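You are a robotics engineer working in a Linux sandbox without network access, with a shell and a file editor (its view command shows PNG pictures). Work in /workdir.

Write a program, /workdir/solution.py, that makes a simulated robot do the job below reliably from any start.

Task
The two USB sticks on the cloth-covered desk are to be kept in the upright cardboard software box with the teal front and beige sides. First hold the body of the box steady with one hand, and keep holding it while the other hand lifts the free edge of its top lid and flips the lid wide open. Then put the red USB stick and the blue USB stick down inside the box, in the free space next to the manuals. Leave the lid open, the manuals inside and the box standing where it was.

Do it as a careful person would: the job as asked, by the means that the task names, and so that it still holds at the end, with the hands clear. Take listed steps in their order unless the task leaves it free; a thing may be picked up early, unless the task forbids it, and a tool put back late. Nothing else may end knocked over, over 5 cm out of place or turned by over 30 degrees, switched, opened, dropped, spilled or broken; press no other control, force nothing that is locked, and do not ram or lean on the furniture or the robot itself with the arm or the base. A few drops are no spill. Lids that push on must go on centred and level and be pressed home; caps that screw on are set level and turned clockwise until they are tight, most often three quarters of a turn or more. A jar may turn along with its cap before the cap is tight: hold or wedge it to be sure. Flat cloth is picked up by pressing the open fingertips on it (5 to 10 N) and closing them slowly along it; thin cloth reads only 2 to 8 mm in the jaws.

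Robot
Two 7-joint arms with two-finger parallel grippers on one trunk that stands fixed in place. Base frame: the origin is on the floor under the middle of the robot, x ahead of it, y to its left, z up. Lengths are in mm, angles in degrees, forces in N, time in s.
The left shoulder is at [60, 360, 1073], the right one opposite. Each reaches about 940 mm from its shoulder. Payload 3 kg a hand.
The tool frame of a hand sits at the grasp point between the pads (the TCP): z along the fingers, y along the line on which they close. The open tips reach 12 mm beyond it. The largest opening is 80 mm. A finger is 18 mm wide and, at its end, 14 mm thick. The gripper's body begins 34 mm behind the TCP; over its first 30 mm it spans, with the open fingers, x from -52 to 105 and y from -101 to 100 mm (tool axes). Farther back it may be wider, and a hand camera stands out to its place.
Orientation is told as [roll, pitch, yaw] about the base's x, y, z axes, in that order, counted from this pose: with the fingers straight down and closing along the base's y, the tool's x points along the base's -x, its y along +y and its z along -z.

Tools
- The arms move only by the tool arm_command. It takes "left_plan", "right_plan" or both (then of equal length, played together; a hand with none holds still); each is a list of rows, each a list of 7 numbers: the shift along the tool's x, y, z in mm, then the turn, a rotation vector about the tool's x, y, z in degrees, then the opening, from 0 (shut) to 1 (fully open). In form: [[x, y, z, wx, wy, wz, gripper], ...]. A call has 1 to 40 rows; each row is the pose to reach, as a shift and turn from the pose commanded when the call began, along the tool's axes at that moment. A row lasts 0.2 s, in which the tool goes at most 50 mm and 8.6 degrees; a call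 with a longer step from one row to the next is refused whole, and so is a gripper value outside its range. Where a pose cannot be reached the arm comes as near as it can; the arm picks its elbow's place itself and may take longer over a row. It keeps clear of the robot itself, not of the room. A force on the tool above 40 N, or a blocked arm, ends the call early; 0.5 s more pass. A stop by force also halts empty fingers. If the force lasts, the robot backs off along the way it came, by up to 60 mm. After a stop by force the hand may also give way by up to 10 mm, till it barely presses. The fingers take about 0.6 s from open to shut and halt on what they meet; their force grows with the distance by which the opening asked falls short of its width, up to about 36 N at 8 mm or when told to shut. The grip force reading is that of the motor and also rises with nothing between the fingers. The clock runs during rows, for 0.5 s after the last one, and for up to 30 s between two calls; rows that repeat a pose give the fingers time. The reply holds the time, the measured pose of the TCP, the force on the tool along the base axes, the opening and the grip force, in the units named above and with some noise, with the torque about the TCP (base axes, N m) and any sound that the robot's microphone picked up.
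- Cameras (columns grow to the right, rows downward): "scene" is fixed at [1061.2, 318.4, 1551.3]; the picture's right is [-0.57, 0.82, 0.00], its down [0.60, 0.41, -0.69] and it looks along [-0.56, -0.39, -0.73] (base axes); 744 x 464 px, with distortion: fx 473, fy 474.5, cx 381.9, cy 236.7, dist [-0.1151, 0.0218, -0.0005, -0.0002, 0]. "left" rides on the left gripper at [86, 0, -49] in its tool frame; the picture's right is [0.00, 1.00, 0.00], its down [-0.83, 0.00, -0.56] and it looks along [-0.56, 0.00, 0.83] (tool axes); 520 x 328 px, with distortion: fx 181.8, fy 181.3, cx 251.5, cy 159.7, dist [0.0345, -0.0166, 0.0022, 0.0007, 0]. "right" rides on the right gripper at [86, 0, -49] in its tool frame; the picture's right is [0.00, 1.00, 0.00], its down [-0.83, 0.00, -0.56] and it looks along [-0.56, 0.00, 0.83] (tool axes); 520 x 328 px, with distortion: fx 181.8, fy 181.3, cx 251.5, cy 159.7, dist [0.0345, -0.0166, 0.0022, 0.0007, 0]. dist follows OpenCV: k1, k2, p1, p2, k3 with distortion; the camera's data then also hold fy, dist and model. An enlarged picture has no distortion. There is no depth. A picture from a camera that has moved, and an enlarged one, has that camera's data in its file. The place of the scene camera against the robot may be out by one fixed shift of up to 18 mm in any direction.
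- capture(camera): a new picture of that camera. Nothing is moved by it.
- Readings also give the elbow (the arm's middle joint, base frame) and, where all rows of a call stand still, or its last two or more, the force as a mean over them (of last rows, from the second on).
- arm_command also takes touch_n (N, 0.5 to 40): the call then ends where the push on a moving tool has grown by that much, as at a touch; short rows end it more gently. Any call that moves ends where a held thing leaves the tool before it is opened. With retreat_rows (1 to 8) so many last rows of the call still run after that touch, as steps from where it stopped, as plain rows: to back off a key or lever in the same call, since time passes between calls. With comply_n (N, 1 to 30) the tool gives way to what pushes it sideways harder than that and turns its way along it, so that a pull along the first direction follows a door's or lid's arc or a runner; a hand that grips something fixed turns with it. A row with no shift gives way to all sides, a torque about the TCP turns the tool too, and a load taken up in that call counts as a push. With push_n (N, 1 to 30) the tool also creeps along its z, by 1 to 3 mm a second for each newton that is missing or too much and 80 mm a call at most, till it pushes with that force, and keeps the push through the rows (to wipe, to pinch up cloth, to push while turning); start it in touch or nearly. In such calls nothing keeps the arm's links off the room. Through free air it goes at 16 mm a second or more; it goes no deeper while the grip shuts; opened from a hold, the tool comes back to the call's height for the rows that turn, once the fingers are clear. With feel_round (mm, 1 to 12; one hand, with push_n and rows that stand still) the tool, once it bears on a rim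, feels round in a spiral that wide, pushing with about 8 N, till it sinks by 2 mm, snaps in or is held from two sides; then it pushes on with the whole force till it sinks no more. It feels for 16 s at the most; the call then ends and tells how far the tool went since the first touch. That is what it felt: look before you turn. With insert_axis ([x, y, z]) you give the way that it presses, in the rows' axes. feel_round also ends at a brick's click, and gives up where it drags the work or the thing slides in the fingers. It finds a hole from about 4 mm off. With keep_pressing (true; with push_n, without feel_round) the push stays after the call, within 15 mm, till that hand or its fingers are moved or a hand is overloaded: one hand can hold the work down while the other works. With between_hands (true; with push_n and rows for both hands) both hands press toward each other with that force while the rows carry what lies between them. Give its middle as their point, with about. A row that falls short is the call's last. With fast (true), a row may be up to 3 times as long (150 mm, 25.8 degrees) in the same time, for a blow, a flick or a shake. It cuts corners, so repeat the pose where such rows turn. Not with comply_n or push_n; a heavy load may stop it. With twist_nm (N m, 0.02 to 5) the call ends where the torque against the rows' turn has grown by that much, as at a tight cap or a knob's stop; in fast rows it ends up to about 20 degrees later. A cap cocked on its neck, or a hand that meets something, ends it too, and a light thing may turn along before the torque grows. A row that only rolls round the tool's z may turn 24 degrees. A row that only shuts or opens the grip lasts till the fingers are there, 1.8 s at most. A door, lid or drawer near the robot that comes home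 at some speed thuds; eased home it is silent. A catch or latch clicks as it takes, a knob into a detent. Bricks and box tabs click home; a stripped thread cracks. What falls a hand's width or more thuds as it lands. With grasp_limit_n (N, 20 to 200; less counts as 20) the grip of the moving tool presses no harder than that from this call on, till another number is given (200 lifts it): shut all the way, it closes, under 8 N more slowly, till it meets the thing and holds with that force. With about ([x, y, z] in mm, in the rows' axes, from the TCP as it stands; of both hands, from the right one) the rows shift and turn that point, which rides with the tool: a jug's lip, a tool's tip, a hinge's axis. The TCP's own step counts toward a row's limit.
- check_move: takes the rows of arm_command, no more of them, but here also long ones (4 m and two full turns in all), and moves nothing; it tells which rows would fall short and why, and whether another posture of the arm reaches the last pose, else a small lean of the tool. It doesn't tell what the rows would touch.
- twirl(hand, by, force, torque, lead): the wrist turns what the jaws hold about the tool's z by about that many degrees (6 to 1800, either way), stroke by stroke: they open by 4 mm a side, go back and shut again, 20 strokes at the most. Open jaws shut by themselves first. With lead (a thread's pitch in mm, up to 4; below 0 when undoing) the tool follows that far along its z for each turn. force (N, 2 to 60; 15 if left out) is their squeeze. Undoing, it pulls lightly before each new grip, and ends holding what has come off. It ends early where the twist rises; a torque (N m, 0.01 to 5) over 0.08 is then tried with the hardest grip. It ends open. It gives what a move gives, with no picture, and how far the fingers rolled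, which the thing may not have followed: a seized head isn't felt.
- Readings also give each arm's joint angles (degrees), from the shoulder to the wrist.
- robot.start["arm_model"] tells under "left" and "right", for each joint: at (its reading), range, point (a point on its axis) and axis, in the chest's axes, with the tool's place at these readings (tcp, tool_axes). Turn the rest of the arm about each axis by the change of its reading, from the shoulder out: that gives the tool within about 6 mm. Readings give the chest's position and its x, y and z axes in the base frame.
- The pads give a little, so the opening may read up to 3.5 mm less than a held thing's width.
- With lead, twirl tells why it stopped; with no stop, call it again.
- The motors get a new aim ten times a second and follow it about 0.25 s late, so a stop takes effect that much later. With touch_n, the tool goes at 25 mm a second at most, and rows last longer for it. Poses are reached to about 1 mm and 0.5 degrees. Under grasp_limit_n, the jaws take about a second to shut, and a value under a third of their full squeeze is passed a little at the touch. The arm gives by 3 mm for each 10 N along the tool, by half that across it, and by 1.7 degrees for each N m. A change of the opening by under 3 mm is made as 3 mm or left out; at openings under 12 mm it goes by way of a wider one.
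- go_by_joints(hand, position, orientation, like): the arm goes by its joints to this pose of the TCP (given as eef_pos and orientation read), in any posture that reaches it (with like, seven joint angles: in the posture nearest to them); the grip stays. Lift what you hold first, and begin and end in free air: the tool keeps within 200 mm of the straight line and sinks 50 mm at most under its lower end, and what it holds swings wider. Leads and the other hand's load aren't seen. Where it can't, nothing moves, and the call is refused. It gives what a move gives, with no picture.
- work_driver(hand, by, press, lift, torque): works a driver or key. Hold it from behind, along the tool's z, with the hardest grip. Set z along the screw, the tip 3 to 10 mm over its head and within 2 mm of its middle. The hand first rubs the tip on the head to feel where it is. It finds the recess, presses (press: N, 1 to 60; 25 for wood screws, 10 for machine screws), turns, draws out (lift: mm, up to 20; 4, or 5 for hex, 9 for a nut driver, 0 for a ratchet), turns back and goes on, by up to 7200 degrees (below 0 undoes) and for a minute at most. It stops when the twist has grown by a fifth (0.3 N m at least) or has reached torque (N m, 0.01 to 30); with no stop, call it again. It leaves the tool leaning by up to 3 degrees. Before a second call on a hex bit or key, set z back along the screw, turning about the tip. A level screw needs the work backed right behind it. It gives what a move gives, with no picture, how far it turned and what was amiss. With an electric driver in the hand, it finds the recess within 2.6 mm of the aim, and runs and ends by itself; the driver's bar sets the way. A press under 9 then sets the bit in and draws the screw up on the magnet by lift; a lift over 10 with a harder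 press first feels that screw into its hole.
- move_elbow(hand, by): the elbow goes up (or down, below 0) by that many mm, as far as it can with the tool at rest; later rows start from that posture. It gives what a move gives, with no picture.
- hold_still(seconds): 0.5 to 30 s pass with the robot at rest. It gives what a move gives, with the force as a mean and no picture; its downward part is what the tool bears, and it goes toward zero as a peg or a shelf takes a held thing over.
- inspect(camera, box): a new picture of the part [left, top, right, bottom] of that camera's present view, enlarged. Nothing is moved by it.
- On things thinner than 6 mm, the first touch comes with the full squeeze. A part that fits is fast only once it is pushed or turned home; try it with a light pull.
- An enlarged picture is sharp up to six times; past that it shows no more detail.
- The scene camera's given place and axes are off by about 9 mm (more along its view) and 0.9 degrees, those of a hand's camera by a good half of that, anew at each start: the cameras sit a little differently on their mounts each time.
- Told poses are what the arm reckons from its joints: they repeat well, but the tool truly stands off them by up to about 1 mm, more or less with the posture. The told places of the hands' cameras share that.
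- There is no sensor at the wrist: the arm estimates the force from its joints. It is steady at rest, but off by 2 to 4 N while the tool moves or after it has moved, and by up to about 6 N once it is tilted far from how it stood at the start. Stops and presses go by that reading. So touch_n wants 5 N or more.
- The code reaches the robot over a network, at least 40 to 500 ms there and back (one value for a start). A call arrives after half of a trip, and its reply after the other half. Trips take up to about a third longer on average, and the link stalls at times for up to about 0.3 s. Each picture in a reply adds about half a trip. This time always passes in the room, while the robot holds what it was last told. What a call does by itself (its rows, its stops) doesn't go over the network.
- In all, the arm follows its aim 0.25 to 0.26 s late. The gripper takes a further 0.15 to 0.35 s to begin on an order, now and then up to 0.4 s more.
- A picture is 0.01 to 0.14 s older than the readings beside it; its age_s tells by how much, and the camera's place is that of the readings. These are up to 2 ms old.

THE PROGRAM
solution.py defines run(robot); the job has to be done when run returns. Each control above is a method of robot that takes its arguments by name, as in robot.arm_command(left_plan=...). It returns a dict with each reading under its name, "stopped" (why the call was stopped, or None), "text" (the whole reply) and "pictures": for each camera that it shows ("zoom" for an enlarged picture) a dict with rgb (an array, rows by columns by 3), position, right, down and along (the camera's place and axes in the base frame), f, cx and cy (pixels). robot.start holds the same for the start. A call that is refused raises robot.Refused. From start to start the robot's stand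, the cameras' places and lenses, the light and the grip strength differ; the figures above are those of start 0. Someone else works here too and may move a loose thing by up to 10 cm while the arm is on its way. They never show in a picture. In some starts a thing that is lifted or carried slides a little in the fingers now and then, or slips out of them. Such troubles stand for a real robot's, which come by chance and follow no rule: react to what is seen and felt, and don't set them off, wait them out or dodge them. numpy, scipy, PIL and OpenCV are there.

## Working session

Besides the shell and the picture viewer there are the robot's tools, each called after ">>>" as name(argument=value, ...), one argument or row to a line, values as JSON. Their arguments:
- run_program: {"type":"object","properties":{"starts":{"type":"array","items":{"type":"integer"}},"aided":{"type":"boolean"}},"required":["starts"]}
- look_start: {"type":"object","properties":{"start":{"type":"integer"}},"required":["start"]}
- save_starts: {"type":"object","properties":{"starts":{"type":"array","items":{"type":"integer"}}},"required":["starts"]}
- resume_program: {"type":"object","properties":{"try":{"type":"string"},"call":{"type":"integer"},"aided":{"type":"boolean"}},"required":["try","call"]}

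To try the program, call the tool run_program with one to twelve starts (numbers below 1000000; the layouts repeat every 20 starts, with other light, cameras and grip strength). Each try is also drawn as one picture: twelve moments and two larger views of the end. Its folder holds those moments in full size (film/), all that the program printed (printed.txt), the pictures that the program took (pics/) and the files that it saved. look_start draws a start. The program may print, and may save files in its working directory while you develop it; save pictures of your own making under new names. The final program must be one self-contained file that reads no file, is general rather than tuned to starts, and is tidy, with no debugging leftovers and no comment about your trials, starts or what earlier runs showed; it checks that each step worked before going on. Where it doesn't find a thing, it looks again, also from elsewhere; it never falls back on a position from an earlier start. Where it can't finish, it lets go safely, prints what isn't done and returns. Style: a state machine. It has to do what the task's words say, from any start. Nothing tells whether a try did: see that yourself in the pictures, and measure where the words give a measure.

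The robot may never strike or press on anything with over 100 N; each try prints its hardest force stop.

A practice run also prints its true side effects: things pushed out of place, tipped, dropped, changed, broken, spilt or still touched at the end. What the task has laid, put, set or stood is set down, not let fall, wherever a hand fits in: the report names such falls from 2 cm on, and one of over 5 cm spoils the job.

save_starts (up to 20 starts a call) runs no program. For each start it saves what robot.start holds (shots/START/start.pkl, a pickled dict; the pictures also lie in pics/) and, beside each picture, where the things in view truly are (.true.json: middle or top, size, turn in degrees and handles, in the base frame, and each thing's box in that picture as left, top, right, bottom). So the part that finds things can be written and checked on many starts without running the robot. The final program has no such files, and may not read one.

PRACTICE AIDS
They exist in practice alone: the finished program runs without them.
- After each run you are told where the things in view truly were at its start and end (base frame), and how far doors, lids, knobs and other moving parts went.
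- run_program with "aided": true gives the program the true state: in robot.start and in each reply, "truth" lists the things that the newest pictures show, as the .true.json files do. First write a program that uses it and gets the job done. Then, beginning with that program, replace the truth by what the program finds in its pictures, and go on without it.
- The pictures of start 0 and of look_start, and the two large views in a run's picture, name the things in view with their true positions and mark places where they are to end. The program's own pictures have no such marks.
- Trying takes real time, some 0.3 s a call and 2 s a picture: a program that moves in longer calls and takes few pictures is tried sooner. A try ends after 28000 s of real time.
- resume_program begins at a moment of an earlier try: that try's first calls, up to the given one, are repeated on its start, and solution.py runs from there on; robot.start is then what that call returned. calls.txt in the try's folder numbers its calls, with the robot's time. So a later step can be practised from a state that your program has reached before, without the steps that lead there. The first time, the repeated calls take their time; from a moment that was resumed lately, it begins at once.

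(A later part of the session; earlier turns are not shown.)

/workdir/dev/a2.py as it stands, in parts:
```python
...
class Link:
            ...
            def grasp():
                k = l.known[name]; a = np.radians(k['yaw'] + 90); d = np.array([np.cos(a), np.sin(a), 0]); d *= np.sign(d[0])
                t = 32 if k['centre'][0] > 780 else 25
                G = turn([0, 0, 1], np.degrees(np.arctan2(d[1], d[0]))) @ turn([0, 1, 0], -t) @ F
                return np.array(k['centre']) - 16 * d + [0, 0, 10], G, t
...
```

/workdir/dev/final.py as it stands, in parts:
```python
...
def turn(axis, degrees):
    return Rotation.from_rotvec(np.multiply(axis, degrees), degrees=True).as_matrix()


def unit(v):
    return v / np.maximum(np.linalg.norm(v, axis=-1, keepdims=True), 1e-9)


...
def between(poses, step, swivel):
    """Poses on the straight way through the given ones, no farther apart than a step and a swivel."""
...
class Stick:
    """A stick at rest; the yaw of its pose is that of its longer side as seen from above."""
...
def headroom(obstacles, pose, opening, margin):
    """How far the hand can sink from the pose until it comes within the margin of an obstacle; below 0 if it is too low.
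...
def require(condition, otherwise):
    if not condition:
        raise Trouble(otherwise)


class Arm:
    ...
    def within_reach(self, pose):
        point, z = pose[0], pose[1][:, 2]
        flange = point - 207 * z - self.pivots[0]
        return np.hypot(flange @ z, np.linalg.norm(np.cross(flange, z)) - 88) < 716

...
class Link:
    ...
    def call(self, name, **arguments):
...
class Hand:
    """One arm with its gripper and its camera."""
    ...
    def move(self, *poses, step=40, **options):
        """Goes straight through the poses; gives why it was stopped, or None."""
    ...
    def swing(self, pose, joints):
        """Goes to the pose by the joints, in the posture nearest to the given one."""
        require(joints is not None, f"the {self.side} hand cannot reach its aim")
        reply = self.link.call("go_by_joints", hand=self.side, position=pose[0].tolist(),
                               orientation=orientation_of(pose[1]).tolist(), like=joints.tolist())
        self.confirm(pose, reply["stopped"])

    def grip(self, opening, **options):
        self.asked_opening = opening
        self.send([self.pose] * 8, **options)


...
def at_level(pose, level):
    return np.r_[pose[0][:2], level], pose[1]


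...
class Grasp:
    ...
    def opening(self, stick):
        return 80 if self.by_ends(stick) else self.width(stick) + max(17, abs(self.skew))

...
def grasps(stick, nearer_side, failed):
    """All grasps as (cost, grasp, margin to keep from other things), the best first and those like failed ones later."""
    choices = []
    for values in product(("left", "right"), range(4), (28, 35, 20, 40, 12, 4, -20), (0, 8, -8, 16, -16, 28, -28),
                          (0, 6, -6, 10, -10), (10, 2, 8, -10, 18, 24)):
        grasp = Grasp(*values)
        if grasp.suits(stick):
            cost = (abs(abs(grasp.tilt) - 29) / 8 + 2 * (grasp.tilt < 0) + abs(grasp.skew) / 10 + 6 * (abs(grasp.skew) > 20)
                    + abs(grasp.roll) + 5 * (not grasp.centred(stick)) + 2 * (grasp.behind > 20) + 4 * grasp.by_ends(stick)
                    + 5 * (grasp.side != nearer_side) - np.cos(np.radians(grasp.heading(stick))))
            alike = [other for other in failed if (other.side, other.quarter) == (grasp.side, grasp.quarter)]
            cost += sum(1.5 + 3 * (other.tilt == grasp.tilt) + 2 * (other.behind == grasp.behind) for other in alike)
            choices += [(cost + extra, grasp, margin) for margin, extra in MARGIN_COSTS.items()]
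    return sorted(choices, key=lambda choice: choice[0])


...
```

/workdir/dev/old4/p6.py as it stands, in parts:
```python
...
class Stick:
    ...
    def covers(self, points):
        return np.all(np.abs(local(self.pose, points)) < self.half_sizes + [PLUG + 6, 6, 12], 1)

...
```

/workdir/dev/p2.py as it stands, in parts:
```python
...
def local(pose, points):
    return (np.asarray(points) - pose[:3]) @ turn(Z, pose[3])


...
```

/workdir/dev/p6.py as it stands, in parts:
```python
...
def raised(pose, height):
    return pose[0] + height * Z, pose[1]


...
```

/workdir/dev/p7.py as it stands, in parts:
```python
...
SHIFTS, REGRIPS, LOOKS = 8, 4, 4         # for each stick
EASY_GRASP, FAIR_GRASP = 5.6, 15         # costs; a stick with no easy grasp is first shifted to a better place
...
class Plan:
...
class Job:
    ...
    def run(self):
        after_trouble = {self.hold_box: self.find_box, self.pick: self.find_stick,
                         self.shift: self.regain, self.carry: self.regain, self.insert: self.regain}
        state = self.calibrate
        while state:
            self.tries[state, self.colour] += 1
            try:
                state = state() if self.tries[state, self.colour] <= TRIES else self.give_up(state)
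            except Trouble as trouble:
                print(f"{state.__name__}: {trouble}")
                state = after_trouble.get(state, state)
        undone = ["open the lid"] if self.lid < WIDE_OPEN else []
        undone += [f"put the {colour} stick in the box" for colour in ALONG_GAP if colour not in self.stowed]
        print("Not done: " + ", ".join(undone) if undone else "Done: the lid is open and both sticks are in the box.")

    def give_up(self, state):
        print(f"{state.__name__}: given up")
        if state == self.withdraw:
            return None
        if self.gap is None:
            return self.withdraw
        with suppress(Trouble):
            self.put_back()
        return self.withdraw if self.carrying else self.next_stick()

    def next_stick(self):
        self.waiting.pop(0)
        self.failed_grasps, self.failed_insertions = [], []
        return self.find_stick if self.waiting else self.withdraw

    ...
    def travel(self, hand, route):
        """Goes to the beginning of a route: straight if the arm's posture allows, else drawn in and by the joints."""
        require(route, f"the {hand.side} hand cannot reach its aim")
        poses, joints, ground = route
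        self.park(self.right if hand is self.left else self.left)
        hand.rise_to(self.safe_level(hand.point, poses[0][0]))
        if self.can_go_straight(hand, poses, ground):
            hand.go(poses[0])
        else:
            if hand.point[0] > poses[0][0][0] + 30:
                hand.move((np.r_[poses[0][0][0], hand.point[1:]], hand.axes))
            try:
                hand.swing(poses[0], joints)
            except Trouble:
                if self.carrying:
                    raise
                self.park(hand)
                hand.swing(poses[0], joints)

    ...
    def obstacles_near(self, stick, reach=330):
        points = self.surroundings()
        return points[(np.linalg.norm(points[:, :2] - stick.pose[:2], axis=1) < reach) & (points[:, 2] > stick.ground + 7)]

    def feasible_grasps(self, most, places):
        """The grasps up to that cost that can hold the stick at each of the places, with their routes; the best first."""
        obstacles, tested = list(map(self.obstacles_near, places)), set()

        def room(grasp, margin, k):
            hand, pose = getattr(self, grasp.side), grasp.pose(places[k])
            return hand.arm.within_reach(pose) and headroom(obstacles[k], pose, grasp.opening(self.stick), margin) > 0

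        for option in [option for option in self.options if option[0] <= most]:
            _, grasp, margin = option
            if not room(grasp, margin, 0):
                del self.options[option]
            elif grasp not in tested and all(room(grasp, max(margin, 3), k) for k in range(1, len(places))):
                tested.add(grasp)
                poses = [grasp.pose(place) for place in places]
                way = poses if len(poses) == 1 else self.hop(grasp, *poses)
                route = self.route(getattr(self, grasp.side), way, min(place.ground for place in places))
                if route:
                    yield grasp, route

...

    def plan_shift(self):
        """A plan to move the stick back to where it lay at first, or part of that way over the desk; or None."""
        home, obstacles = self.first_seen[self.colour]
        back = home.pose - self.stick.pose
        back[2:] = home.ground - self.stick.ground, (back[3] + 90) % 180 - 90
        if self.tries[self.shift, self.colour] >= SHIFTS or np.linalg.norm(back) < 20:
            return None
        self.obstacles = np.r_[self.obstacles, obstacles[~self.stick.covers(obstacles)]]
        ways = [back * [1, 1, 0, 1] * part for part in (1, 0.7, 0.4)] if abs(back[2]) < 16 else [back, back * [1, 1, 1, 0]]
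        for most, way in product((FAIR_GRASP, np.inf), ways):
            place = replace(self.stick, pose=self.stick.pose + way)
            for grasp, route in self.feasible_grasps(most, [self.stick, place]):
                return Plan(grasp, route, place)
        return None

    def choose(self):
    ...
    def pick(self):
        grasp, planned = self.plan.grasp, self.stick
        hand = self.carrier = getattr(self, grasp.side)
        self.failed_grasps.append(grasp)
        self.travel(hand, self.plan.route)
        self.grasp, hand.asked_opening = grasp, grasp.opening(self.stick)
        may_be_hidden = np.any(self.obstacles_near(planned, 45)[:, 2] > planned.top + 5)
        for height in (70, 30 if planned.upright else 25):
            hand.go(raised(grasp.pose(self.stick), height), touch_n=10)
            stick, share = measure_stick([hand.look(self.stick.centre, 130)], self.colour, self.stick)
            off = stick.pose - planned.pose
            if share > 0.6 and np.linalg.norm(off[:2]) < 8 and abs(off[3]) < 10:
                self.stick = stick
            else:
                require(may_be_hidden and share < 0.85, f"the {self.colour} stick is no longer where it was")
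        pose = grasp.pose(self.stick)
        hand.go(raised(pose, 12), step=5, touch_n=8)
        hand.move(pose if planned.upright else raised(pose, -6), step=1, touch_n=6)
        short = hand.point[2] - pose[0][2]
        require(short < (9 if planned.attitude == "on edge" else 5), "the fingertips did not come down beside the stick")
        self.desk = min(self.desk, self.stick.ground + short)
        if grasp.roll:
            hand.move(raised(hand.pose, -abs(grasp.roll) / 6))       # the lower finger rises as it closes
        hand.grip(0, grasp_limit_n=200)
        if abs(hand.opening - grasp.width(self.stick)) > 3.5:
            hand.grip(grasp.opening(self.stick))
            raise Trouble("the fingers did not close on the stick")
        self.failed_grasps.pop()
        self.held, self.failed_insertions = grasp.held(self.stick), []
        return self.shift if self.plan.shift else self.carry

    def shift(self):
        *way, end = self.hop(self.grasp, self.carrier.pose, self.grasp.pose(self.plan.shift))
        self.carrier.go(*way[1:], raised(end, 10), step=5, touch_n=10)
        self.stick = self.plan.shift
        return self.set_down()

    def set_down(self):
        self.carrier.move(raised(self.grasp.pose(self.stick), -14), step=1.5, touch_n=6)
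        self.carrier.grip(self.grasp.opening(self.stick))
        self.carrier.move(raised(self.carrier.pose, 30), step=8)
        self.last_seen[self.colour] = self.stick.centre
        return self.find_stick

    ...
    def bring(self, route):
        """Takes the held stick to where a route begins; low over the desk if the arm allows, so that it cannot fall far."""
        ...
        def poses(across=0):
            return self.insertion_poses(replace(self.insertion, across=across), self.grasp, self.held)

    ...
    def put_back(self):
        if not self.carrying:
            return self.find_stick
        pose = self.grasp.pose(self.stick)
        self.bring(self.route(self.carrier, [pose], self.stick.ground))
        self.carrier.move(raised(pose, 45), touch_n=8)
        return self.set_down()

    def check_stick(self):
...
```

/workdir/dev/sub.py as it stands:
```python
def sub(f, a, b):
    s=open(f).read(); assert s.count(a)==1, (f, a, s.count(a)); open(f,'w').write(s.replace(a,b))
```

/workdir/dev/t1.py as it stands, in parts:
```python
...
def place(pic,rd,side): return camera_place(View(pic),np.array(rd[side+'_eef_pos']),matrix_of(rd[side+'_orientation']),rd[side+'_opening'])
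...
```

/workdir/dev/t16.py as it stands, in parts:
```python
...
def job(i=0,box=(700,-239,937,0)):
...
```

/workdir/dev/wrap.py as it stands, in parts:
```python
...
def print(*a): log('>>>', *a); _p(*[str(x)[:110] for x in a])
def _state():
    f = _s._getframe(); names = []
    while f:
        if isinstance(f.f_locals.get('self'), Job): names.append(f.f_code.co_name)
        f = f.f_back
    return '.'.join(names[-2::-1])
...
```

View /workdir/dev/m.png

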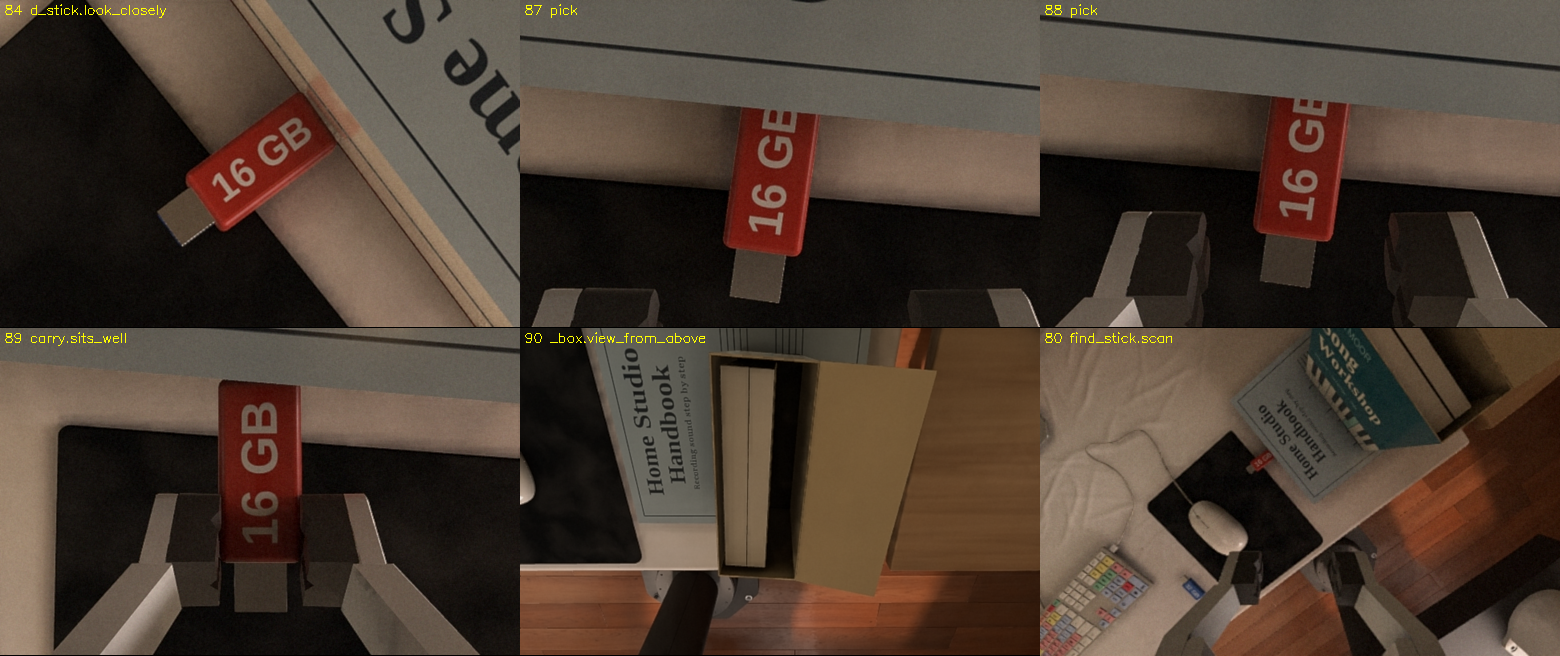

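```bash
cd /workdir; awk '/^t=1[0-9][0-9]\./{f=1} /^t=39[0-9]\./{f=0} f' runs/026_start127/log.txt | grep -E 'PLAN|>>>|measure_held|STOP|thud|put_back|t=.* carry' | cut -c1-210; cat dev/p3.py dev/p4.py
```

```text
t=104.2 carry.bring ar l [674.8 -62.  895.4] [  0 -62 -90] F [-1  2  0] o 18.2 e [ 350  340 1221]  
t=110.2 insert ar l [ 675.6 -135.8 1003.1] [  0 -62 -90] F [-1  1  0] o 0.0 e [ 329  302 1248] STOP stopped in row 8 (left hand): the held thing left the tool; the commanded pose is now the  thud
>>> insert: stopped in row 8 (left hand): the held thing left the tool; the commanded pose is now the measured one
       PLAN Stick(pose=array([ 670.3, -136.9,  775.9,   89.3]), attitude='flat') Grasp(side='left', quarter=2, tilt=28, skew=0, roll=0, behind=10) [ 51.7  37.7 -26.9  69.   44.   66.8 106.5] None 0.2s
t=160.7 carry ar l [ 671.4 -126.3  845.6] [ 0 28 90] F [-1  0 -1] o 17.9 e [ 280  155 1199]  
       measure_held (array([7.8, 0. , 8.2]), np.float64(161.0)) 2.0s
>>> The red stick has slid in the fingers.
t=164.0 put_back.bring ar l [ 672.3 -125.7  855.6] [ 0 28 89] F [-2  1  0] o 17.9 e [ 280  157 1204]  
t=165.4 put_back ar l [ 672.1 -125.6  835.9] [ 0 28 89] F [-2  1  1] o 17.9 e [ 284  155 1193]  
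t=173.7 put_back.set_down ar l [ 671.8 -125.9  783.8] [ 0 28 89] F [-1  0  2] o 17.9 e [ 294  150 1161] STOP stopped in row 38 (left hand): the force on the tool changed by as much as was asked; the  
t=176.1 put_back.set_down ar l [ 671.8 -125.9  783.8] [ 0 28 89] F [-1  0  2] o 35.0 e [ 294  150 1161]  
t=177.4 put_back.set_down ar l [ 672.  -125.6  813.8] [ 0 28 89] F [ 0  0 -1] o 35.0 e [ 289  153 1180]  
       PLAN Stick(pose=array([ 669.5, -136.9,  778. ,   89.7]), attitude='flat') Grasp(side='left', quarter=2, tilt=28, skew=0, roll=0, behind=10) [ 52.2  37.5 -27.5  69.5  44.2  66.5 106.8] None 0.2s
t=232.3 carry ar l [ 671.  -124.7  845.1] [ 0 28 89] F [ 0  0 -2] o 17.9 e [ 274  145 1195]  
       measure_held (array([ 8.6, -0. ,  8.4]), np.float64(161.9)) 1.9s
>>> The red stick has slid in the fingers.
t=235.4 put_back.bring ar l [ 671.8 -125.2  855.4] [ 0 28 90] F [ 0  1 -1] o 17.9 e [ 272  146 1201]  
t=236.9 put_back ar l [ 671.5 -125.4  835.5] [ 0 28 89] F [-1  0  1] o 17.9 e [ 277  145 1190]  
t=245.1 put_back.set_down ar l [ 671.8 -124.9  783.3] [ 0 28 89] F [-1  1  2] o 17.9 e [ 288  142 1157] STOP stopped in row 38 (left hand): the force on the tool changed by as much as was asked; the  
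t=247.5 put_back.set_down ar l [ 671.8 -124.9  783.3] [ 0 28 89] F [-1  1  2] o 35.0 e [ 288  142 1157]  
t=248.9 put_back.set_down ar l [ 671.4 -125.6  812.8] [ 0 28 89] F [-1  1 -1] o 35.0 e [ 282  145 1177]  
       PLAN Stick(pose=array([ 669.8, -136.3,  775.4,   89.5]), attitude='flat') Grasp(side='left', quarter=2, tilt=28, skew=0, roll=0, behind=10) [ 51.9  37.5 -27.1  69.4  44.   66.6 106.6] None 0.2s
t=303.7 carry ar l [ 670.8 -124.7  844.1] [ 0 28 89] F [-1  1 -1] o 17.9 e [ 279  153 1199]  
       measure_held (array([ 8.1, -0.1,  8.7]), np.float64(162.4)) 1.9s
>>> The red stick has slid in the fingers.
t=306.8 put_back.bring ar l [ 671.9 -125.6  855.8] [ 0 28 89] F [-2  1 -1] o 17.9 e [ 279  155 1203]  
t=308.3 put_back ar l [ 671.6 -126.1  834.6] [ 0 28 89] F [-2  0  1] o 17.9 e [ 283  153 1192]  
t=316.1 put_back.set_down ar l [ 671.5 -124.9  783.8] [ 0 28 89] F [-1  2  1] o 17.9 e [ 293  149 1162] STOP stopped in row 36 (left hand): the force on the tool changed by as much as was asked; the  
t=318.7 put_back.set_down ar l [ 671.3 -125.1  783.8] [ 0 28 89] F [-2  2  1] o 35.0 e [ 293  149 1162]  
t=320.1 put_back.set_down ar l [ 671.9 -124.5  813.7] [ 0 28 89] F [-1  1 -3] o 35.0 e [ 287  152 1181]  
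       PLAN Stick(pose=array([ 669.4, -136.2,  776.4,   89.2]), attitude='flat') Grasp(side='left', quarter=2, tilt=28, skew=0, roll=0, behind=10) [ 51.6  37.4 -26.8  69.4  43.9  66.7 106.4] None 0.2s
t=376.4 carry ar l [ 671.7 -124.8  844.6] [ 0 28 90] F [-1  1 -1] o 17.9 e [ 281  155 1199]  
       measure_held (array([8.1, 0. , 9.4]), np.float64(163.5)) 1.7s
>>> The red stick has slid in the fingers.
t=379.3 put_back.bring ar l [ 672.1 -126.   855. ] [ 0 28 89] F [-1  0 -1] o 17.9 e [ 279  155 1203]  
t=380.7 put_back ar l [ 671.1 -124.2  833.9] [ 0 28 89] F [-2  1  1] o 17.9 e [ 283  154 1194]  
t=387.1 put_back.set_down ar l [ 671.6 -124.7  795.1] [ 0 28 89] F [0 2 0] o 17.9 e [ 291  150 1170] STOP stopped in row 29 (left hand): the force on the tool changed by as much as was asked; the  
t=389.5 put_back.set_down ar l [ 671.1 -124.3  795.5] [ 0 28 89] F [-1  1  0] o 35.0 e [ 291  151 1171]  
# ---------------------------------------------------------------- the sticks
# Only the coloured body is sought: the origin in its middle, x along it, y across its broad face.

STICK = np.array([20.7, 9.2, 5.0])       # half sizes of the body
PLUG = 12.0                              # the metal plug stands out this far at one end
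ROUNDING = 2.0
PINCH = np.array([0.0, 0.0, 7.0])        # where the pads press on it, in tool axes
HUES = {"red": (1, -1, 0), "blue": (-1, 0, 1)}
ATTITUDES = {"flat": np.eye(3), "on edge": turn(X, 90), "upright": turn(Z, 90) @ turn(Y, 90)}


@dataclass(frozen=True)
class Stick:
    """A stick at rest; the yaw of its pose is that of its longer side as seen from above."""
    pose: np.ndarray
    attitude: str

    centre = property(lambda self: self.pose[:3])
    upright = property(lambda self: self.attitude == "upright")
    half_sizes = property(lambda self: np.abs(ATTITUDES[self.attitude]) @ STICK)
    extent = property(lambda self: np.abs(ATTITUDES[self.attitude]) @ (STICK + PLUG * X))
    ground = property(lambda self: self.pose[2] - self.half_sizes[2])
    top = property(lambda self: self.pose[2] + self.half_sizes[2])

    def frame(self, lean=(0, 0)):
        return self.centre, turn(Z, self.pose[3]) @ turn([*lean, 0], 1) @ ATTITUDES[self.attitude]

    def covers(self, points):
        return np.all(np.abs(local(self.pose, points)) < self.extent + [6, 6, 12], 1)

    def top_points(self):
        return placed(self.pose, grid(np.linspace(-1, 1, 15), [-1, 0, 1], [1]) * self.extent)[0]


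def stick_outline(centre, axes, view, about_centre, about_axes, grazing=0.27):
    """The outline of the rounded body; which edges form it is settled at the pose "about".

    A face that is seen at a slope under grazing mirrors its surroundings and shows no colour.
    """
    core = STICK - ROUNDING
    eye = (view.eye - about_centre) @ about_axes
    facing = unit(eye)
    edges = []
    for (a, b, c), i, j in product(((0, 1, 2), (1, 2, 0), (2, 0, 1)), (-1, 1), (-1, 1)):
        if (i * facing[b] > grazing) != (j * facing[c] > grazing):
            edge = np.array([-core, core])
            edge[:, b], edge[:, c] = i * core[b], j * core[c]
            if a == 1 and grazing < j * facing[c] < 0.8:
                edge[:, b] = 0           # the plug may hide the far half of this end
            outward = unit(np.cross(edge[1] - edge[0], eye - edge[0]))
            edges.append(edge + ROUNDING * outward * np.sign(outward @ edge[0]))
    return centre + np.array(edges) @ axes.T


def silhouette(view, colour, point):
    """The view reduced to the stick's hue, without the print that a stick at that point would show."""
    brush = np.ones((2 * int(1.6 * view.scale_at(point)) + 1,) * 2)
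    pure, bright = (cv2.morphologyEx(image @ np.float32(HUES[colour]), cv2.MORPH_CLOSE, brush) for image in (view.log, view.soft))
    plain = copy(view)
    plain.soft = 100 + np.dstack([60 * np.clip(pure, -0.2, 0.8), 1.5 * bright])
    return plain


def stick_likeness(views, colour, attitude):
    """A score, up to 1 for each view, of how much the views look like the stick resting at given poses."""
    length, width, height = np.abs(ATTITUDES[attitude]) @ STICK
    inside = grid(np.linspace(3 - length, length - 3, 7), [2.5 - width, 0, width - 2.5], [height - 1.5])
    beside = grid(np.linspace(-length, length, 5), [-width - 5.5, width + 5.5], [max(height - 9, 0)])
    beyond = grid([-length - 5.5, length + 5.5], [-4, 4], [max(height - 9, 0)])
    maps = [view.match(colour) for view in views]

    def score(poses):
        total = np.zeros(len(poses))
        for view, seen in zip(views, maps):
            on, side, end = (sample(seen, view.project(placed(poses, p))) for p in (inside, beside, beyond))
            ends = np.minimum(on[:, :6].mean(1), on[:, -6:].mean(1))
            shown = view.shows(view.project(poses[:, :3]))
            total += np.maximum((on.mean(1) + ends) / 2 - side.mean(1) - end.mean(1), -0.1) - 0.1 * shown
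        return total

    return score


def search_stick(views, colour, grounds):
    """Where the stick may rest on a ground at one of those heights, as (score, stick), the likeliest first."""
    scores = {attitude: stick_likeness(views, colour, attitude) for attitude in ATTITUDES}
    found = []
    for view in views:
        mask = cv2.morphologyEx((view.match(colour) > 0.4).astype(np.uint8), cv2.MORPH_CLOSE, np.ones((3, 3)))
        for blob, (attitude, score) in product(blobs(mask, 12), scores.items()):
            flat = view.at_height(blob, grounds.mean())[:, :2]
            long = np.linalg.eigh(np.cov(flat.T))[1][:, 1]
            half_height = np.abs(ATTITUDES[attitude][2]) @ STICK
            tops = np.array([view.at_height(blob.mean(0), ground + 2 * half_height - 5) for ground in grounds])
            guesses = np.c_[tops[:, :2], grounds + half_height, np.full(len(grounds), bearing(long))]
            values = score(guesses)
            if values.max() > 0.1:
                pose, value = climb(score, guesses[values.argmax()], [2, 2, 3, 12], rounds=4, count=100)
                found.append((value, Stick(pose, attitude)))
    return sorted(found, key=lambda f: -f[0])


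def measure_stick(views, colour, guess):
    """The stick by its outline near the guess, and the share of the outline that fits.

    It is taken to rest level, unless it fits much better leaning on something.
    """
    def frame(values):
        return Stick(values[:4], guess.attitude).frame(values[4:])

    def fit(lean=(0, 0), **options):
        values, share = fit_edges(plain, lambda values, view, about: stick_outline(*frame(values), view, *frame(about), **options),
                                  [*guess.pose, *lean], np.r_[5, 5, 8, 10, np.where(lean, 5, 0.1)], reaches)
        return Stick(values[:4], guess.attitude), (share - 0.1 * any(lean)) * (np.linalg.norm(values[:3] - guess.centre) < 35)

    plain = [silhouette(view, colour, guess.centre) for view in views]
    reaches = np.maximum(np.array([7, 4, 2, 1.3]) * views[0].scale_at(guess.centre), 2)
    usual = fit()
    if usual[1] > 0.85:
        return usual
    leans = [(0, -15), (0, 15)] + [(-15, 0), (15, 0)] * guess.upright
    return max(usual, fit(grazing=0.1), fit(grazing=0.5), *map(fit, leans), key=lambda found: found[1])


def confirm_stick(view, colour, guess):
    """The stick near the guess, if a close view shows its outline there; else None."""
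    guesses = [guess] if guess.upright else [Stick(guess.pose, "flat"), Stick(guess.pose, "on edge")]
    stick, share = max((measure_stick([view], colour, one) for one in guesses), key=lambda found: found[1])
    return stick if share > 0.7 else None


def settle_stick(views, colour, sighting, grounds):
    """How and where the stick rests, by close views of the place where it was sighted; None if it is not there."""
    for score, guess in search_stick(views, colour, grounds):
        if score > 0.35 * len(views) and np.linalg.norm((guess.centre - sighting.centre)[:2]) < 40:
            stick, share = measure_stick(views, colour, guess)
            return replace(stick, pose=np.r_[stick.centre, (stick.pose[3] + 90) % 180 - 90]) if share > 0.5 else None
    return None


def measure_held(view, colour, hand_pose, last):
    """How the stick sits in the fingers, as its centre and axes in tool axes; None if it is not seen there."""
    point, axes = hand_pose
    centre, body = last

    def held(values):
        pivot = turn(Y, values[3])
        return pivot @ (centre + values[:3] - PINCH) + PINCH, pivot @ body

    def model(values, view, about):
        (now, now_axes), (then, then_axes) = held(values), held(about)
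        return stick_outline(point + axes @ now, axes @ now_axes, view, point + axes @ then, axes @ then_axes)

    def fit(slide, pivot):
        start, spread = [*slide * body[:, 0], pivot], np.array([3, 2, 3, 3 if pivot else 0.1])
        return fit_edges([plain], model, start, spread, (24, 14, 7, 4, 3))

    # The camera sees a small pivot poorly, so one is only accepted where no slide explains the picture.
    plain = silhouette(view, colour, point)
    best = fit(0, 0)
    for pivots in ([0], [-12, 12, -25, 25, -40, 40]):
        if best[1] < 0.65:
            best = max(best, *(fit(*start) for start in product((0, -7, 7), pivots)), key=lambda found: found[1])
    return held(best[0]) if best[1] > 0.5 else None


# ---------------------------------------------------------------- obstacles

def raised_points(views, rows, ground):
    """Points of whatever stands on the ground, by how details shift between views; only the upper rows are used."""
    levels = ground + np.r_[20 - ground, -500, -300, -200, -140, -100, -70, -40, -20, -10, np.arange(-4, 64, 4), np.arange(64, 140, 8)]
    details = [view.soft / (cv2.GaussianBlur(view.soft, (0, 0), 6).mean(-1, keepdims=True) + 25) for view in views]
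    details = [detail - cv2.GaussianBlur(detail, (0, 0), 3) for detail in details]
    pixels = grid(np.arange(rows), np.arange(60, views[0].size[0] - 60))[:, ::-1].reshape(rows, -1, 2)
    clouds = []
    for view, detail in zip(views, details):
        rays, own = view.ray(pixels), sample(detail, pixels)
        fall = rays / np.minimum(rays[..., 2:], -0.1)
        costs = np.zeros((len(levels), *pixels.shape[:2]))
        for cost, level in zip(costs, levels):
            for other, image in zip(views, details):
                if other is not view:
                    seen = other.project(view.eye + fall * (level - view.eye[2]))
                    cost += cv2.GaussianBlur(np.abs(sample(image, seen) - own).mean(-1), (0, 0), 1.5) / (len(views) - 1)
                    cost += 9 * ~(other.shows(seen, 3) & (seen[..., 1] < rows))
        least, height = costs.min(0), levels[costs.argmin(0)]
        flat = costs[levels <= ground + 4].min(0)
        rival = np.where(np.abs(levels[:, None, None] - height) > 16, costs, 9).min(0)
        texture = cv2.GaussianBlur(np.abs(own).mean(-1), (0, 0), 1)
        sure = (least < 0.6 * np.minimum(np.minimum(flat, rival), texture)) & (flat - least > 0.008)
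        sure &= (costs[levels == ground][0] < 4) & (height >= ground + 12) & (height < levels[-1])
        slope = np.hypot(*np.linalg.norm(np.gradient(sample(view.soft, pixels), axis=(0, 1)), axis=-1))
        sure &= slope > 0.6 * cv2.dilate(slope, np.ones((9, 9)))
        clouds.append((view.eye + fall * (height[..., None] - view.eye[2]))[sure])
    confirmed = [cloud[KDTree(np.vstack(clouds[:i] + clouds[i + 1:])).query(cloud)[0] < 5] for i, cloud in enumerate(clouds)]
    return np.unique(np.round(np.vstack(confirmed) / 3), axis=0) * 3


def hand_parts(opening):
    """The hand as cuboids in tool axes, each by two opposite corners."""
    finger = np.array([[(-9.5, 0, -5), (9.5, 14, 12)], [(-10.5, 0, -13), (10.5, 20, -5)], [(-10.5, 0, -34), (10.5, 26, -13)]])
    body = [[(-21, -102, -110), (21, 102, -34)], [(-30, -50, -110), (30, 50, -55)], [(-53, -18, -82), (-21, 18, -42)],
            [(21, -8, -98), (90, 8, -62)], [(74, -18, -84), (112, 18, -46)],
            [(-35, -110, -160), (35, 110, -100)], [(-46, -46, -260), (46, 46, -108)]]
    finger = finger + Y * opening / 2
    return np.concatenate([finger, finger * [1, -1, 1], body])


def headroom(obstacles, pose, opening, margin):
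    """How far the hand can sink from the pose until it comes within the margin of an obstacle; below 0 if it is too low.

    Only the fingers may come closer than 3 mm.
    """
    point, axes = pose
    parts = hand_parts(opening)
    margin = np.where(parts[:, :1, 2:] < -34, max(margin, 3), margin)
    up = np.where(np.abs(axes[2]) < 1e-6, 1e-6, axes[2])
    middle = (parts.mean(1)[:, None] - (obstacles - point) @ axes) / up
    half = (np.ptp(parts, axis=1)[:, None] / 2 + margin) / np.abs(up)
    enter, leave = (middle - half).max(-1), (middle + half).min(-1)
    return enter[enter < leave].min(initial=1000)
```

```bash
cd /workdir/dev; cat sub.py; cat t47.py; cat mk.sh; cat lg.sh; sed -n 1,80p p0.py
```

```text
def sub(f, a, b):
    s=open(f).read(); assert s.count(a)==1, (f, a, s.count(a)); open(f,'w').write(s.replace(a,b))
from t16 import *
j=job(15,(650,-289,937,0))
home=Stick(np.array([809,-50,755,0.]),'flat'); j.first_seen['red']=(home,j.obstacles); all_obs=j.obstacles
for s in (home,Stick(np.array([708,-150,783,0.]),'upright'),Stick(np.array([708,-140,783,0.]),'upright'),Stick(np.array([678,-163,833,0.]),'upright'),Stick(np.array([625,-68,786,0.]),'upright'),Stick(np.array([675,-225,805,-64.]),'flat'),Stick(np.array([640,-243,805,0.]),'flat'),Stick(np.array([708,-144,755,0.]),'flat'),Stick(np.array([660,-209,809,0.]),'on edge'),Stick(np.array([660,-209,805,45.]),'flat'),Stick(np.array([679,-149,771,0.]),'upright'),Stick(np.array([660,-280,937,20.]),'flat'),Stick(np.array([660,-320,948,20.]),'flat'),Stick(np.array([834,-135,755,-6.]),'flat')):
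    j.stick=s; j.obstacles=all_obs[all_obs[:,2]>s.ground+12]; t=time.time()
    j.tries.clear(); j.choose(); p=j.plan
    if p: print(s.pose,s.attitude,*vars(p.grasp).values(),p.shift and p.shift.pose,[round(q[0][2]) for q in p.route[0]],'%.1f'%(time.time()-t))
    else: print(s.pose,s.attitude,'%.1f'%(time.time()-t))
#!/bin/bash
cd /workdir/dev; cat p0.py p1.py p2.py p3.py p4.py p5.py p6.py p7.py > final.py; cat final.py "$@" > ../solution.py; python -m pyflakes final.py 2>/dev/null; python -c "import ast;ast.parse(open('../solution.py').read())"; wc -l final.py
#!/bin/bash
grep -v "^  \[" /workdir/runs/$1/log.txt | sed -E 's/\.(go|move|send|grip|look|confirm)//g; s/ +/ /g' | cut -c1-${2:-175}
"""Hold the software box, flip its lid open and put the two USB sticks into the gap beside the manuals.

Lengths are in mm and angles in degrees. A pose is a point and a matrix whose columns are the axes.
"""
from collections import Counter
from contextlib import suppress
from copy import copy
from dataclasses import dataclass, replace
from itertools import product

import cv2
import numpy as np
from scipy import ndimage
from scipy.optimize import least_squares
from scipy.spatial import KDTree
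from scipy.spatial.transform import Rotation

X, Y, Z = np.eye(3)
DOWN = np.diag([-1.0, 1.0, -1.0])        # fingers down, camera on the robot's side
FLIPPED = np.diag([1.0, -1.0, -1.0])     # fingers down, camera on the far side


# ---------------------------------------------------------------- geometry

def turn(axis, degrees):
    return Rotation.from_rotvec(np.multiply(axis, degrees), degrees=True).as_matrix()


def unit(v):
    return v / np.maximum(np.linalg.norm(v, axis=-1, keepdims=True), 1e-9)


def bearing(v):
    return np.degrees(np.arctan2(v[1], v[0]))


def grid(*values):
    """Every combination of the given values, one to a row."""
    return np.stack(np.meshgrid(*values, indexing="ij"), -1).reshape(-1, len(values)).astype(float)


def matrix_of(orientation):
    return Rotation.from_euler("xyz", orientation, degrees=True).as_matrix() @ DOWN


def orientation_of(axes):
    m = axes @ DOWN.T
    yaw = bearing(m[:, 0])
    m = turn(Z, -yaw) @ m
    return np.array([np.degrees(np.arctan2(-m[1, 2], m[1, 1])), np.degrees(np.arctan2(-m[2, 0], m[0, 0])), yaw])


def angle_between(axes, other):
    return np.degrees(Rotation.from_matrix(axes.T @ other).magnitude())


def between(poses, step, swivel):
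    """Poses on the straight way through the given ones, no farther apart than a step and a swivel."""
    way = [poses[0]]
    for point, axes in poses[1:]:
        start, start_axes = way[-1]
        spin = Rotation.from_matrix(start_axes.T @ axes).as_rotvec(degrees=True)
        count = int(max(np.linalg.norm(point - start) / step, np.linalg.norm(spin) / swivel)) + 1
        way += [(start + (point - start) * k, start_axes @ turn(spin, k)) for k in np.arange(1, count + 1) / count]
    return way


def placed(poses, points):
    """Points of a thing that stands at the poses (x, y, z, yaw): an array of poses by points by 3."""
    poses = np.atleast_2d(poses)
    c, s = np.cos(np.radians(poses[:, 3:4])), np.sin(np.radians(poses[:, 3:4]))
    x, y, z = np.reshape(points, (-1, 3)).T
    return np.stack([c * x - s * y, s * x + c * y, z + 0 * c], -1) + poses[:, None, :3]


def outline(*corners):
    """The segments that join the corners one after the other."""
    return np.array(list(zip(corners, corners[1:])), float)
```

```bash
cd /workdir/dev; mkdir -p old8; cp p?.py final.py old8/; cat t16.py; python - <<'E'
from sub import sub
# steeper grasps with the camera on the low side
sub('p6.py','(28, 35, 20, 40, 12, 4, -20), (0, 8, -8, 16, -16, 28, -28),','(28, 35, 20, 40, 12, 4, -20, -28, -36), (0, 8, -8, 16, -16, 28, -28),')
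sub('p6.py','+ 2 * (grasp.tilt < 0) +','+ max(-grasp.tilt, 0) ** 2 / 200 +')
sub('p4.py','''def hand_parts(opening):''','''CAMERA_CORNER = np.array([112, 0, -46])  # the camera's foremost edge, in tool axes


def hand_parts(opening):''')
sub('p7.py','''            hand, pose = getattr(self, grasp.side), grasp.pose(places[k])
            return hand.arm.within_reach(pose) and headroom(obstacles[k], pose, grasp.opening(self.stick), margin) > 0

        for option''','''            return self.has_room(grasp, places[k], obstacles[k], margin)

        for option''')
sub('p7.py','''    def feasible_grasps(self, most, places):''','''    def has_room(self, grasp, place, obstacles, margin):
        pose = grasp.pose(place)
        camera_clear = (pose[0] + pose[1] @ CAMERA_CORNER)[2] > min(self.desk, place.ground) + 8
        in_reach = getattr(self, grasp.side).arm.within_reach(pose)
        return camera_clear and in_reach and headroom(obstacles, pose, grasp.opening(self.stick), margin) > 0

    def feasible_grasps(self, most, places):''')
E
./mk.sh wrap.py
cat > t53.py <<'E'
from t16 import *
j=job(15,(650,-289,937,0)); j.desk=750
home=Stick(np.array([809,-50,755,0.]),'flat'); j.first_seen['red']=(home,j.obstacles); all_obs=j.obstacles
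for x in (650,690):
  for yaw in (0,20,45,70,90):
    for gap in (1,12,30):
        reach=abs(np.sin(np.radians(yaw)))*20.7+abs(np.cos(np.radians(yaw)))*9.2
        s=Stick(np.array([x,-289+29+reach+gap,805,yaw]),'flat')
        j.stick=s; j.obstacles=all_obs[all_obs[:,2]>s.ground+12]; t=time.time()
        j.tries.clear(); j.choose(); p=j.plan
        if p: print(s.pose,gap,*vars(p.grasp).values(),p.shift and p.shift.pose,'%.1f'%(time.time()-t))
        else: print(s.pose,gap,'%.1f'%(time.time()-t))
E
timeout 550 python t53.py 2>&1 | grep -v "No grasp"
```

```text
from d import *
import time
exec(open('/workdir/dev/final.py').read())
class Fake:
    class Refused(Exception): pass
def job(i=0,box=(700,-239,937,0)):
    r=Fake(); r.start=pickle.load(open(f'/workdir/shots/{i}/start.pkl','rb')); j=Job(r)
    j.box=np.array(box,float); j.lid=163; j.gap=-17.7; j.link.readings=dict(r.start)
    j.link.readings.update({'left_eef_pos':[box[0]+60,box[1]+280,997],'left_joint angles':[12.4,43,21.5,79.3,-38.3,42.6,-129.6],'right_eef_pos':[520,-560,1200],'right_joint angles':[43.6,-22.4,-56.7,111.0,-18.7,82.3,-188.4]})
    b=j.box[:3]
    books=grid(np.arange(-87,108,6.5),np.arange(-96.5,135,6.6),[-137])+b
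    m=grid(np.arange(-55,56,5),np.arange(-30,31,5)); h=1-(m[:,0]/58)**2-(m[:,1]/32)**2; mouse=np.c_[m,-187+36*np.sqrt(np.maximum(h,0))][h>.1]+b+[-23,294,0]
    keys=grid(np.arange(-20,150,8),np.arange(479,700,8),[-167])+b
    j.obstacles=np.vstack([books,mouse,keys]); return j
if __name__=='__main__':
  for box in ((700,-239,937,0),(650,-289,937,0)):
    j=job(0,box)
    for off in ((159,239,-182,0),(-81,419,-182,0)):
        j.stick=Stick(j.box+off,False); t=time.time(); g,(above,q)=j.plan_grasp(); print(g,above[0],q,'%.1f'%(time.time()-t))
        j.link.readings['left_joint angles']=q
        ins,(a2,q2)=j.plan_insertion(j.left,g,g.held(j.stick)); print('  ',ins,a2[0],q2,[p[0]-j.box[:3] for p in j.insertion_poses(ins,g,g.held(j.stick))])
        for x in np.linspace(0,1,7): p,A,_,_=j.left.arm.forward(q+x*(q2-q)); print('        ',p-j.box[:3],round(headroom(box_points(j.box,163,-17.7),(p,A),19,30)),end='')
        print()
1528 final.py
[ 650.  -249.8  805.     0. ] 1 11.7
[ 650.  -238.8  805.     0. ] 12 left 1 -36 0 0 10 None 12.1
[ 650.  -220.8  805.     0. ] 30 left 1 -20 0 0 10 None 12.7
[ 650.  -243.3  805.    20. ] 1 10.0
[ 650.  -232.3  805.    20. ] 12 left 1 -28 0 0 10 None 10.8
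[ 650.  -214.3  805.    20. ] 30 left 1 -20 0 0 10 None 12.0
[ 650.  -237.9  805.    45. ] 1 right 0 -36 16 0 18 None 9.6
[ 650.  -226.9  805.    45. ] 12 right 0 -28 16 0 18 None 10.0
[ 650.  -208.9  805.    45. ] 30 right 0 -28 16 0 10 None 11.3
[ 650.  -236.4  805.    70. ] 1 left 0 -36 8 0 10 None 10.6
[ 650.  -225.4  805.    70. ] 12 left 0 -28 16 0 10 None 11.8
[ 650.  -207.4  805.    70. ] 30 right 0 4 8 -10 -10 [809. -50. 755.  70.] 13.6
[ 650.  -238.3  805.    90. ] 1 left 0 -20 0 -10 18 [809. -50. 755.  90.] 11.8
[ 650.  -227.3  805.    90. ] 12 left 0 -20 16 -6 18 [809. -50. 755.  90.] 11.6
[ 650.  -209.3  805.    90. ] 30 left 0 -20 0 0 10 None 0.2
[ 690.  -249.8  805.     0. ] 1 9.1
[ 690.  -238.8  805.     0. ] 12 right 1 -36 0 0 10 None 9.8
[ 690.  -220.8  805.     0. ] 30 left 1 -36 0 0 10 None 11.9
[ 690.  -243.3  805.    20. ] 1 8.5
[ 690.  -232.3  805.    20. ] 12 left 1 -36 0 0 10 None 9.4
[ 690.  -214.3  805.    20. ] 30 right 0 -28 16 0 10 None 10.9
[ 690.  -237.9  805.    45. ] 1 right 0 -36 28 0 10 None 9.5
[ 690.  -226.9  805.    45. ] 12 right 0 -28 0 0 18 None 10.2
[ 690.  -208.9  805.    45. ] 30 right 0 -20 0 0 10 None 10.4
[ 690.  -236.4  805.    70. ] 1 right 0 -36 8 0 10 None 9.6
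[ 690.  -225.4  805.    70. ] 12 right 0 -28 0 0 10 None 10.2
[ 690.  -207.4  805.    70. ] 30 right 0 4 8 -10 -10 [809. -50. 755.  70.] 10.9
[ 690.  -238.3  805.    90. ] 1 left 0 -36 8 0 10 None 10.1
[ 690.  -227.3  805.    90. ] 12 left 0 -20 8 -10 18 [809. -50. 755.  90.] 9.9
[ 690.  -209.3  805.    90. ] 30 left 2 40 8 0 18 [809. -50. 755.  90.] 1.1
```

```bash
cd /workdir/dev; python - <<'E'
from sub import sub
sub('p6.py','(28, 35, 20, 40, 12, 4, -20, -28, -36)','(28, 35, 20, 40, 12, 4, -20, -30, -40)')
# draw back before the lift
sub('p7.py','''        may_be_hidden = np.any(self.obstacles_near(planned, 45)[:, 2] > planned.top + 5)
''','''        crowded = np.any(self.obstacles_near(planned, 45)[:, 2] > planned.top + 5)
''')
sub('p7.py','require(may_be_hidden and share < 0.85,','require(crowded and share < 0.85,')
sub('p7.py','''        self.failed_grasps.pop()
''','''        if crowded:                      # out from under whatever may overhang the stick
            hand.move((hand.point + 4 * Z - 8 * unit(hand.axes[:, 2] * [1, 1, 0]), hand.axes), step=3, touch_n=8)
        self.failed_grasps.pop()
''')
# a slip during a swing is not swung over
sub('p7.py','''            try:
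                hand.swing(poses[0], joints)
            except Trouble:
                if self.carrying:
                    raise
''','''            loaded = self.carrying
            try:
                hand.swing(poses[0], joints)
            except Trouble:
                if loaded:
                    raise
''')
# put back on the open desk
sub('p7.py','''    def plan_shift(self):
        """A plan to move the stick back to where it lay at first, or part of that way over the desk; or None."""
        home, obstacles = self.first_seen[self.colour]
        back = home.pose - self.stick.pose
        back[2:] = home.ground - self.stick.ground, (back[3] + 90) % 180 - 90
        if self.tries[self.shift, self.colour] >= SHIFTS or np.linalg.norm(back) < 20:
            return None
        self.obstacles = np.r_[self.obstacles, obstacles[~self.stick.covers(obstacles)]]
        ways = [back * [1, 1, 0, 1] * part for part in (1, 0.7, 0.4)] if abs(back[2]) < 16 else [back, back * [1, 1, 1, 0]]
        for most, way in product((FAIR_GRASP, np.inf), ways):
            place = replace(self.stick, pose=self.stick.pose + way)
            for grasp, route in self.feasible_grasps(most, [self.stick, place]):
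                return Plan(grasp, route, place)
        return None
''','''    def better_places(self):
        """Where the stick lay at first, and places on the way there over the desk; adds the things seen there."""
        home, obstacles = self.first_seen[self.colour]
        back = home.pose - self.stick.pose
        back[2:] = home.ground - self.stick.ground, (back[3] + 90) % 180 - 90
        if np.linalg.norm(back) < 20:
            return []
        self.obstacles = np.r_[self.obstacles, obstacles[~self.stick.covers(obstacles)]]
        ways = [back * [1, 1, 0, 1] * part for part in (1, 0.7, 0.4)] if abs(back[2]) < 16 else [back, back * [1, 1, 1, 0]]
        return [replace(self.stick, pose=self.stick.pose + way) for way in ways]

    def plan_shift(self):
        if self.tries[self.shift, self.colour] < SHIFTS:
            for most, place in product((FAIR_GRASP, np.inf), self.better_places()):
                for grasp, route in self.feasible_grasps(most, [self.stick, place]):
                    return Plan(grasp, route, place)
        return None
''')
sub('p7.py','''        if not self.carrying:
            return self.find_stick
        pose = self.grasp.pose(self.stick)
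        self.bring(self.route(self.carrier, [pose], self.stick.ground))
        self.carrier.move(raised(pose, 45), touch_n=8)
        return self.set_down()
''','''        """Sets the held stick down at a better place if the hand has room there, else where it was taken."""
        if not self.carrying:
            return self.find_stick
        places = [place for place in self.better_places() if self.has_room(self.grasp, place, self.obstacles_near(place), 6)]
        for place in [*places, self.stick]:
            route = self.route(self.carrier, [self.grasp.pose(place)], place.ground)
            if route:
                break
        self.bring(route)
        self.stick = place
        self.carrier.move(raised(self.grasp.pose(place), 45), touch_n=8)
        return self.set_down()
''')
E
./mk.sh wrap.py; timeout 550 python t53.py 2>&1 | grep -v "No grasp"
```

```text
1540 final.py
[ 650.  -249.8  805.     0. ] 1 left 1 -40 0 0 10 None 10.7
[ 650.  -238.8  805.     0. ] 12 left 1 -40 0 0 10 None 10.6
[ 650.  -220.8  805.     0. ] 30 left 1 -20 0 0 10 None 11.1
[ 650.  -243.3  805.    20. ] 1 8.6
[ 650.  -232.3  805.    20. ] 12 left 1 -30 0 0 10 None 9.5
[ 650.  -214.3  805.    20. ] 30 left 1 -20 0 0 10 None 10.3
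[ 650.  -237.9  805.    45. ] 1 right 0 -40 16 0 18 None 8.1
[ 650.  -226.9  805.    45. ] 12 right 0 -40 16 0 10 None 9.0
[ 650.  -208.9  805.    45. ] 30 right 0 -20 16 0 10 None 10.4
[ 650.  -236.4  805.    70. ] 1 left 0 -40 16 0 10 None 9.9
[ 650.  -225.4  805.    70. ] 12 left 0 -30 8 0 10 None 10.5
[ 650.  -207.4  805.    70. ] 30 right 0 4 8 -10 -10 [809. -50. 755.  70.] 11.5
[ 650.  -238.3  805.    90. ] 1 left 0 -20 0 -10 18 [809. -50. 755.  90.] 10.1
[ 650.  -227.3  805.    90. ] 12 left 0 -20 16 -6 18 [809. -50. 755.  90.] 10.2
[ 650.  -209.3  805.    90. ] 30 left 0 -20 0 0 10 None 0.2
[ 690.  -249.8  805.     0. ] 1 right 1 -40 0 0 10 None 8.4
[ 690.  -238.8  805.     0. ] 12 left 1 -40 0 0 10 None 8.5
[ 690.  -220.8  805.     0. ] 30 right 1 -20 0 0 10 None 10.2
[ 690.  -243.3  805.    20. ] 1 7.6
[ 690.  -232.3  805.    20. ] 12 left 1 -40 0 0 10 None 8.2
[ 690.  -214.3  805.    20. ] 30 left 1 -30 0 0 10 None 8.8
[ 690.  -237.9  805.    45. ] 1 right 0 -30 16 0 18 None 7.7
[ 690.  -226.9  805.    45. ] 12 right 0 -30 8 0 10 None 8.2
[ 690.  -208.9  805.    45. ] 30 right 0 -20 0 0 10 None 8.7
[ 690.  -236.4  805.    70. ] 1 right 0 -30 0 0 18 None 8.2
[ 690.  -225.4  805.    70. ] 12 right 0 -30 8 0 10 None 9.0
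[ 690.  -207.4  805.    70. ] 30 right 0 4 8 -10 -10 [809. -50. 755.  70.] 9.4
[ 690.  -238.3  805.    90. ] 1 left 0 -40 0 0 10 None 9.0
[ 690.  -227.3  805.    90. ] 12 left 0 -20 8 -10 18 [809. -50. 755.  90.] 9.0
[ 690.  -209.3  805.    90. ] 30 left 2 40 8 0 18 [809. -50. 755.  90.] 1.0
```

```bash
cd /workdir/dev; python - <<'E'
from sub import sub
sub('p7.py','''        with suppress(Trouble):
            self.put_back()
        return self.withdraw if self.carrying else self.next_stick()
''','''        with suppress(Trouble):
            self.put_back()
        with suppress(Trouble):
            if self.carrying:
                self.carrier.move(at_level(self.carrier.pose, self.stick.ground), step=5, touch_n=6)
                self.carrier.grip(80)
        return self.next_stick()
''')
sub('p7.py','''        after_trouble = {self.hold_box: self.find_box, self.pick: self.find_stick,
                         self.shift: self.regain, self.carry: self.regain, self.insert: self.regain}
''','''        after_trouble = {self.hold_box: self.find_box, self.pick: self.find_stick,
                         **dict.fromkeys((self.shift, self.carry, self.insert, self.put_back), self.regain)}
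''')
E
cat > x7.py <<'E'

import os as _os
_rng = np.random.default_rng(int.from_bytes(_os.urandom(4), 'little')); _done = Counter()
_send = Hand.send
def send(self, path, command='arm_command', **options):
    j = _JOB[0]; st = _state()
    if command == 'arm_command' and st == 'insert' and self is j.carrier and j.carrying and len(path) >= 6 and not options and _done[j.colour] < 1:
        _done[j.colour] = 9
        fine = between([self.pose, *path], 30, 7.5)[1:]
        aim = _rng.uniform(48, 75)
        k = int(np.argmin([abs(local(j.box, q)[1] - aim) for q, a in fine])); point, axes = self.pose
        shift = turn(Z, j.box[3]) @ Y * (aim - local(j.box, fine[k][0])[1]) + X * _rng.uniform(-40, 10)
        end = (fine[k][0] + shift, fine[k][1])
        way = between([self.pose, end], 30, 7.5)[1:]
        rows = [[*(q - point) @ axes, *Rotation.from_matrix(axes.T @ a).as_rotvec(degrees=True), 0 if i < len(way) + 1 else min(self.opening + 10, 80) / 80] for i, (q, a) in enumerate(way + [end] * 6)]
        self.link.call(command, **{f"{self.side}_plan": np.array(rows).tolist()})
        self.grip(0)
        _p('DROP', st, (self.point - j.box[:3]).round())
        self.asked_opening = 0; return {'stopped': 'dropped'}
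    return _send(self, path, command, **options)
Hand.send = send
E
./mk.sh wrap.py x7.py
```

```text
1544 final.py
```

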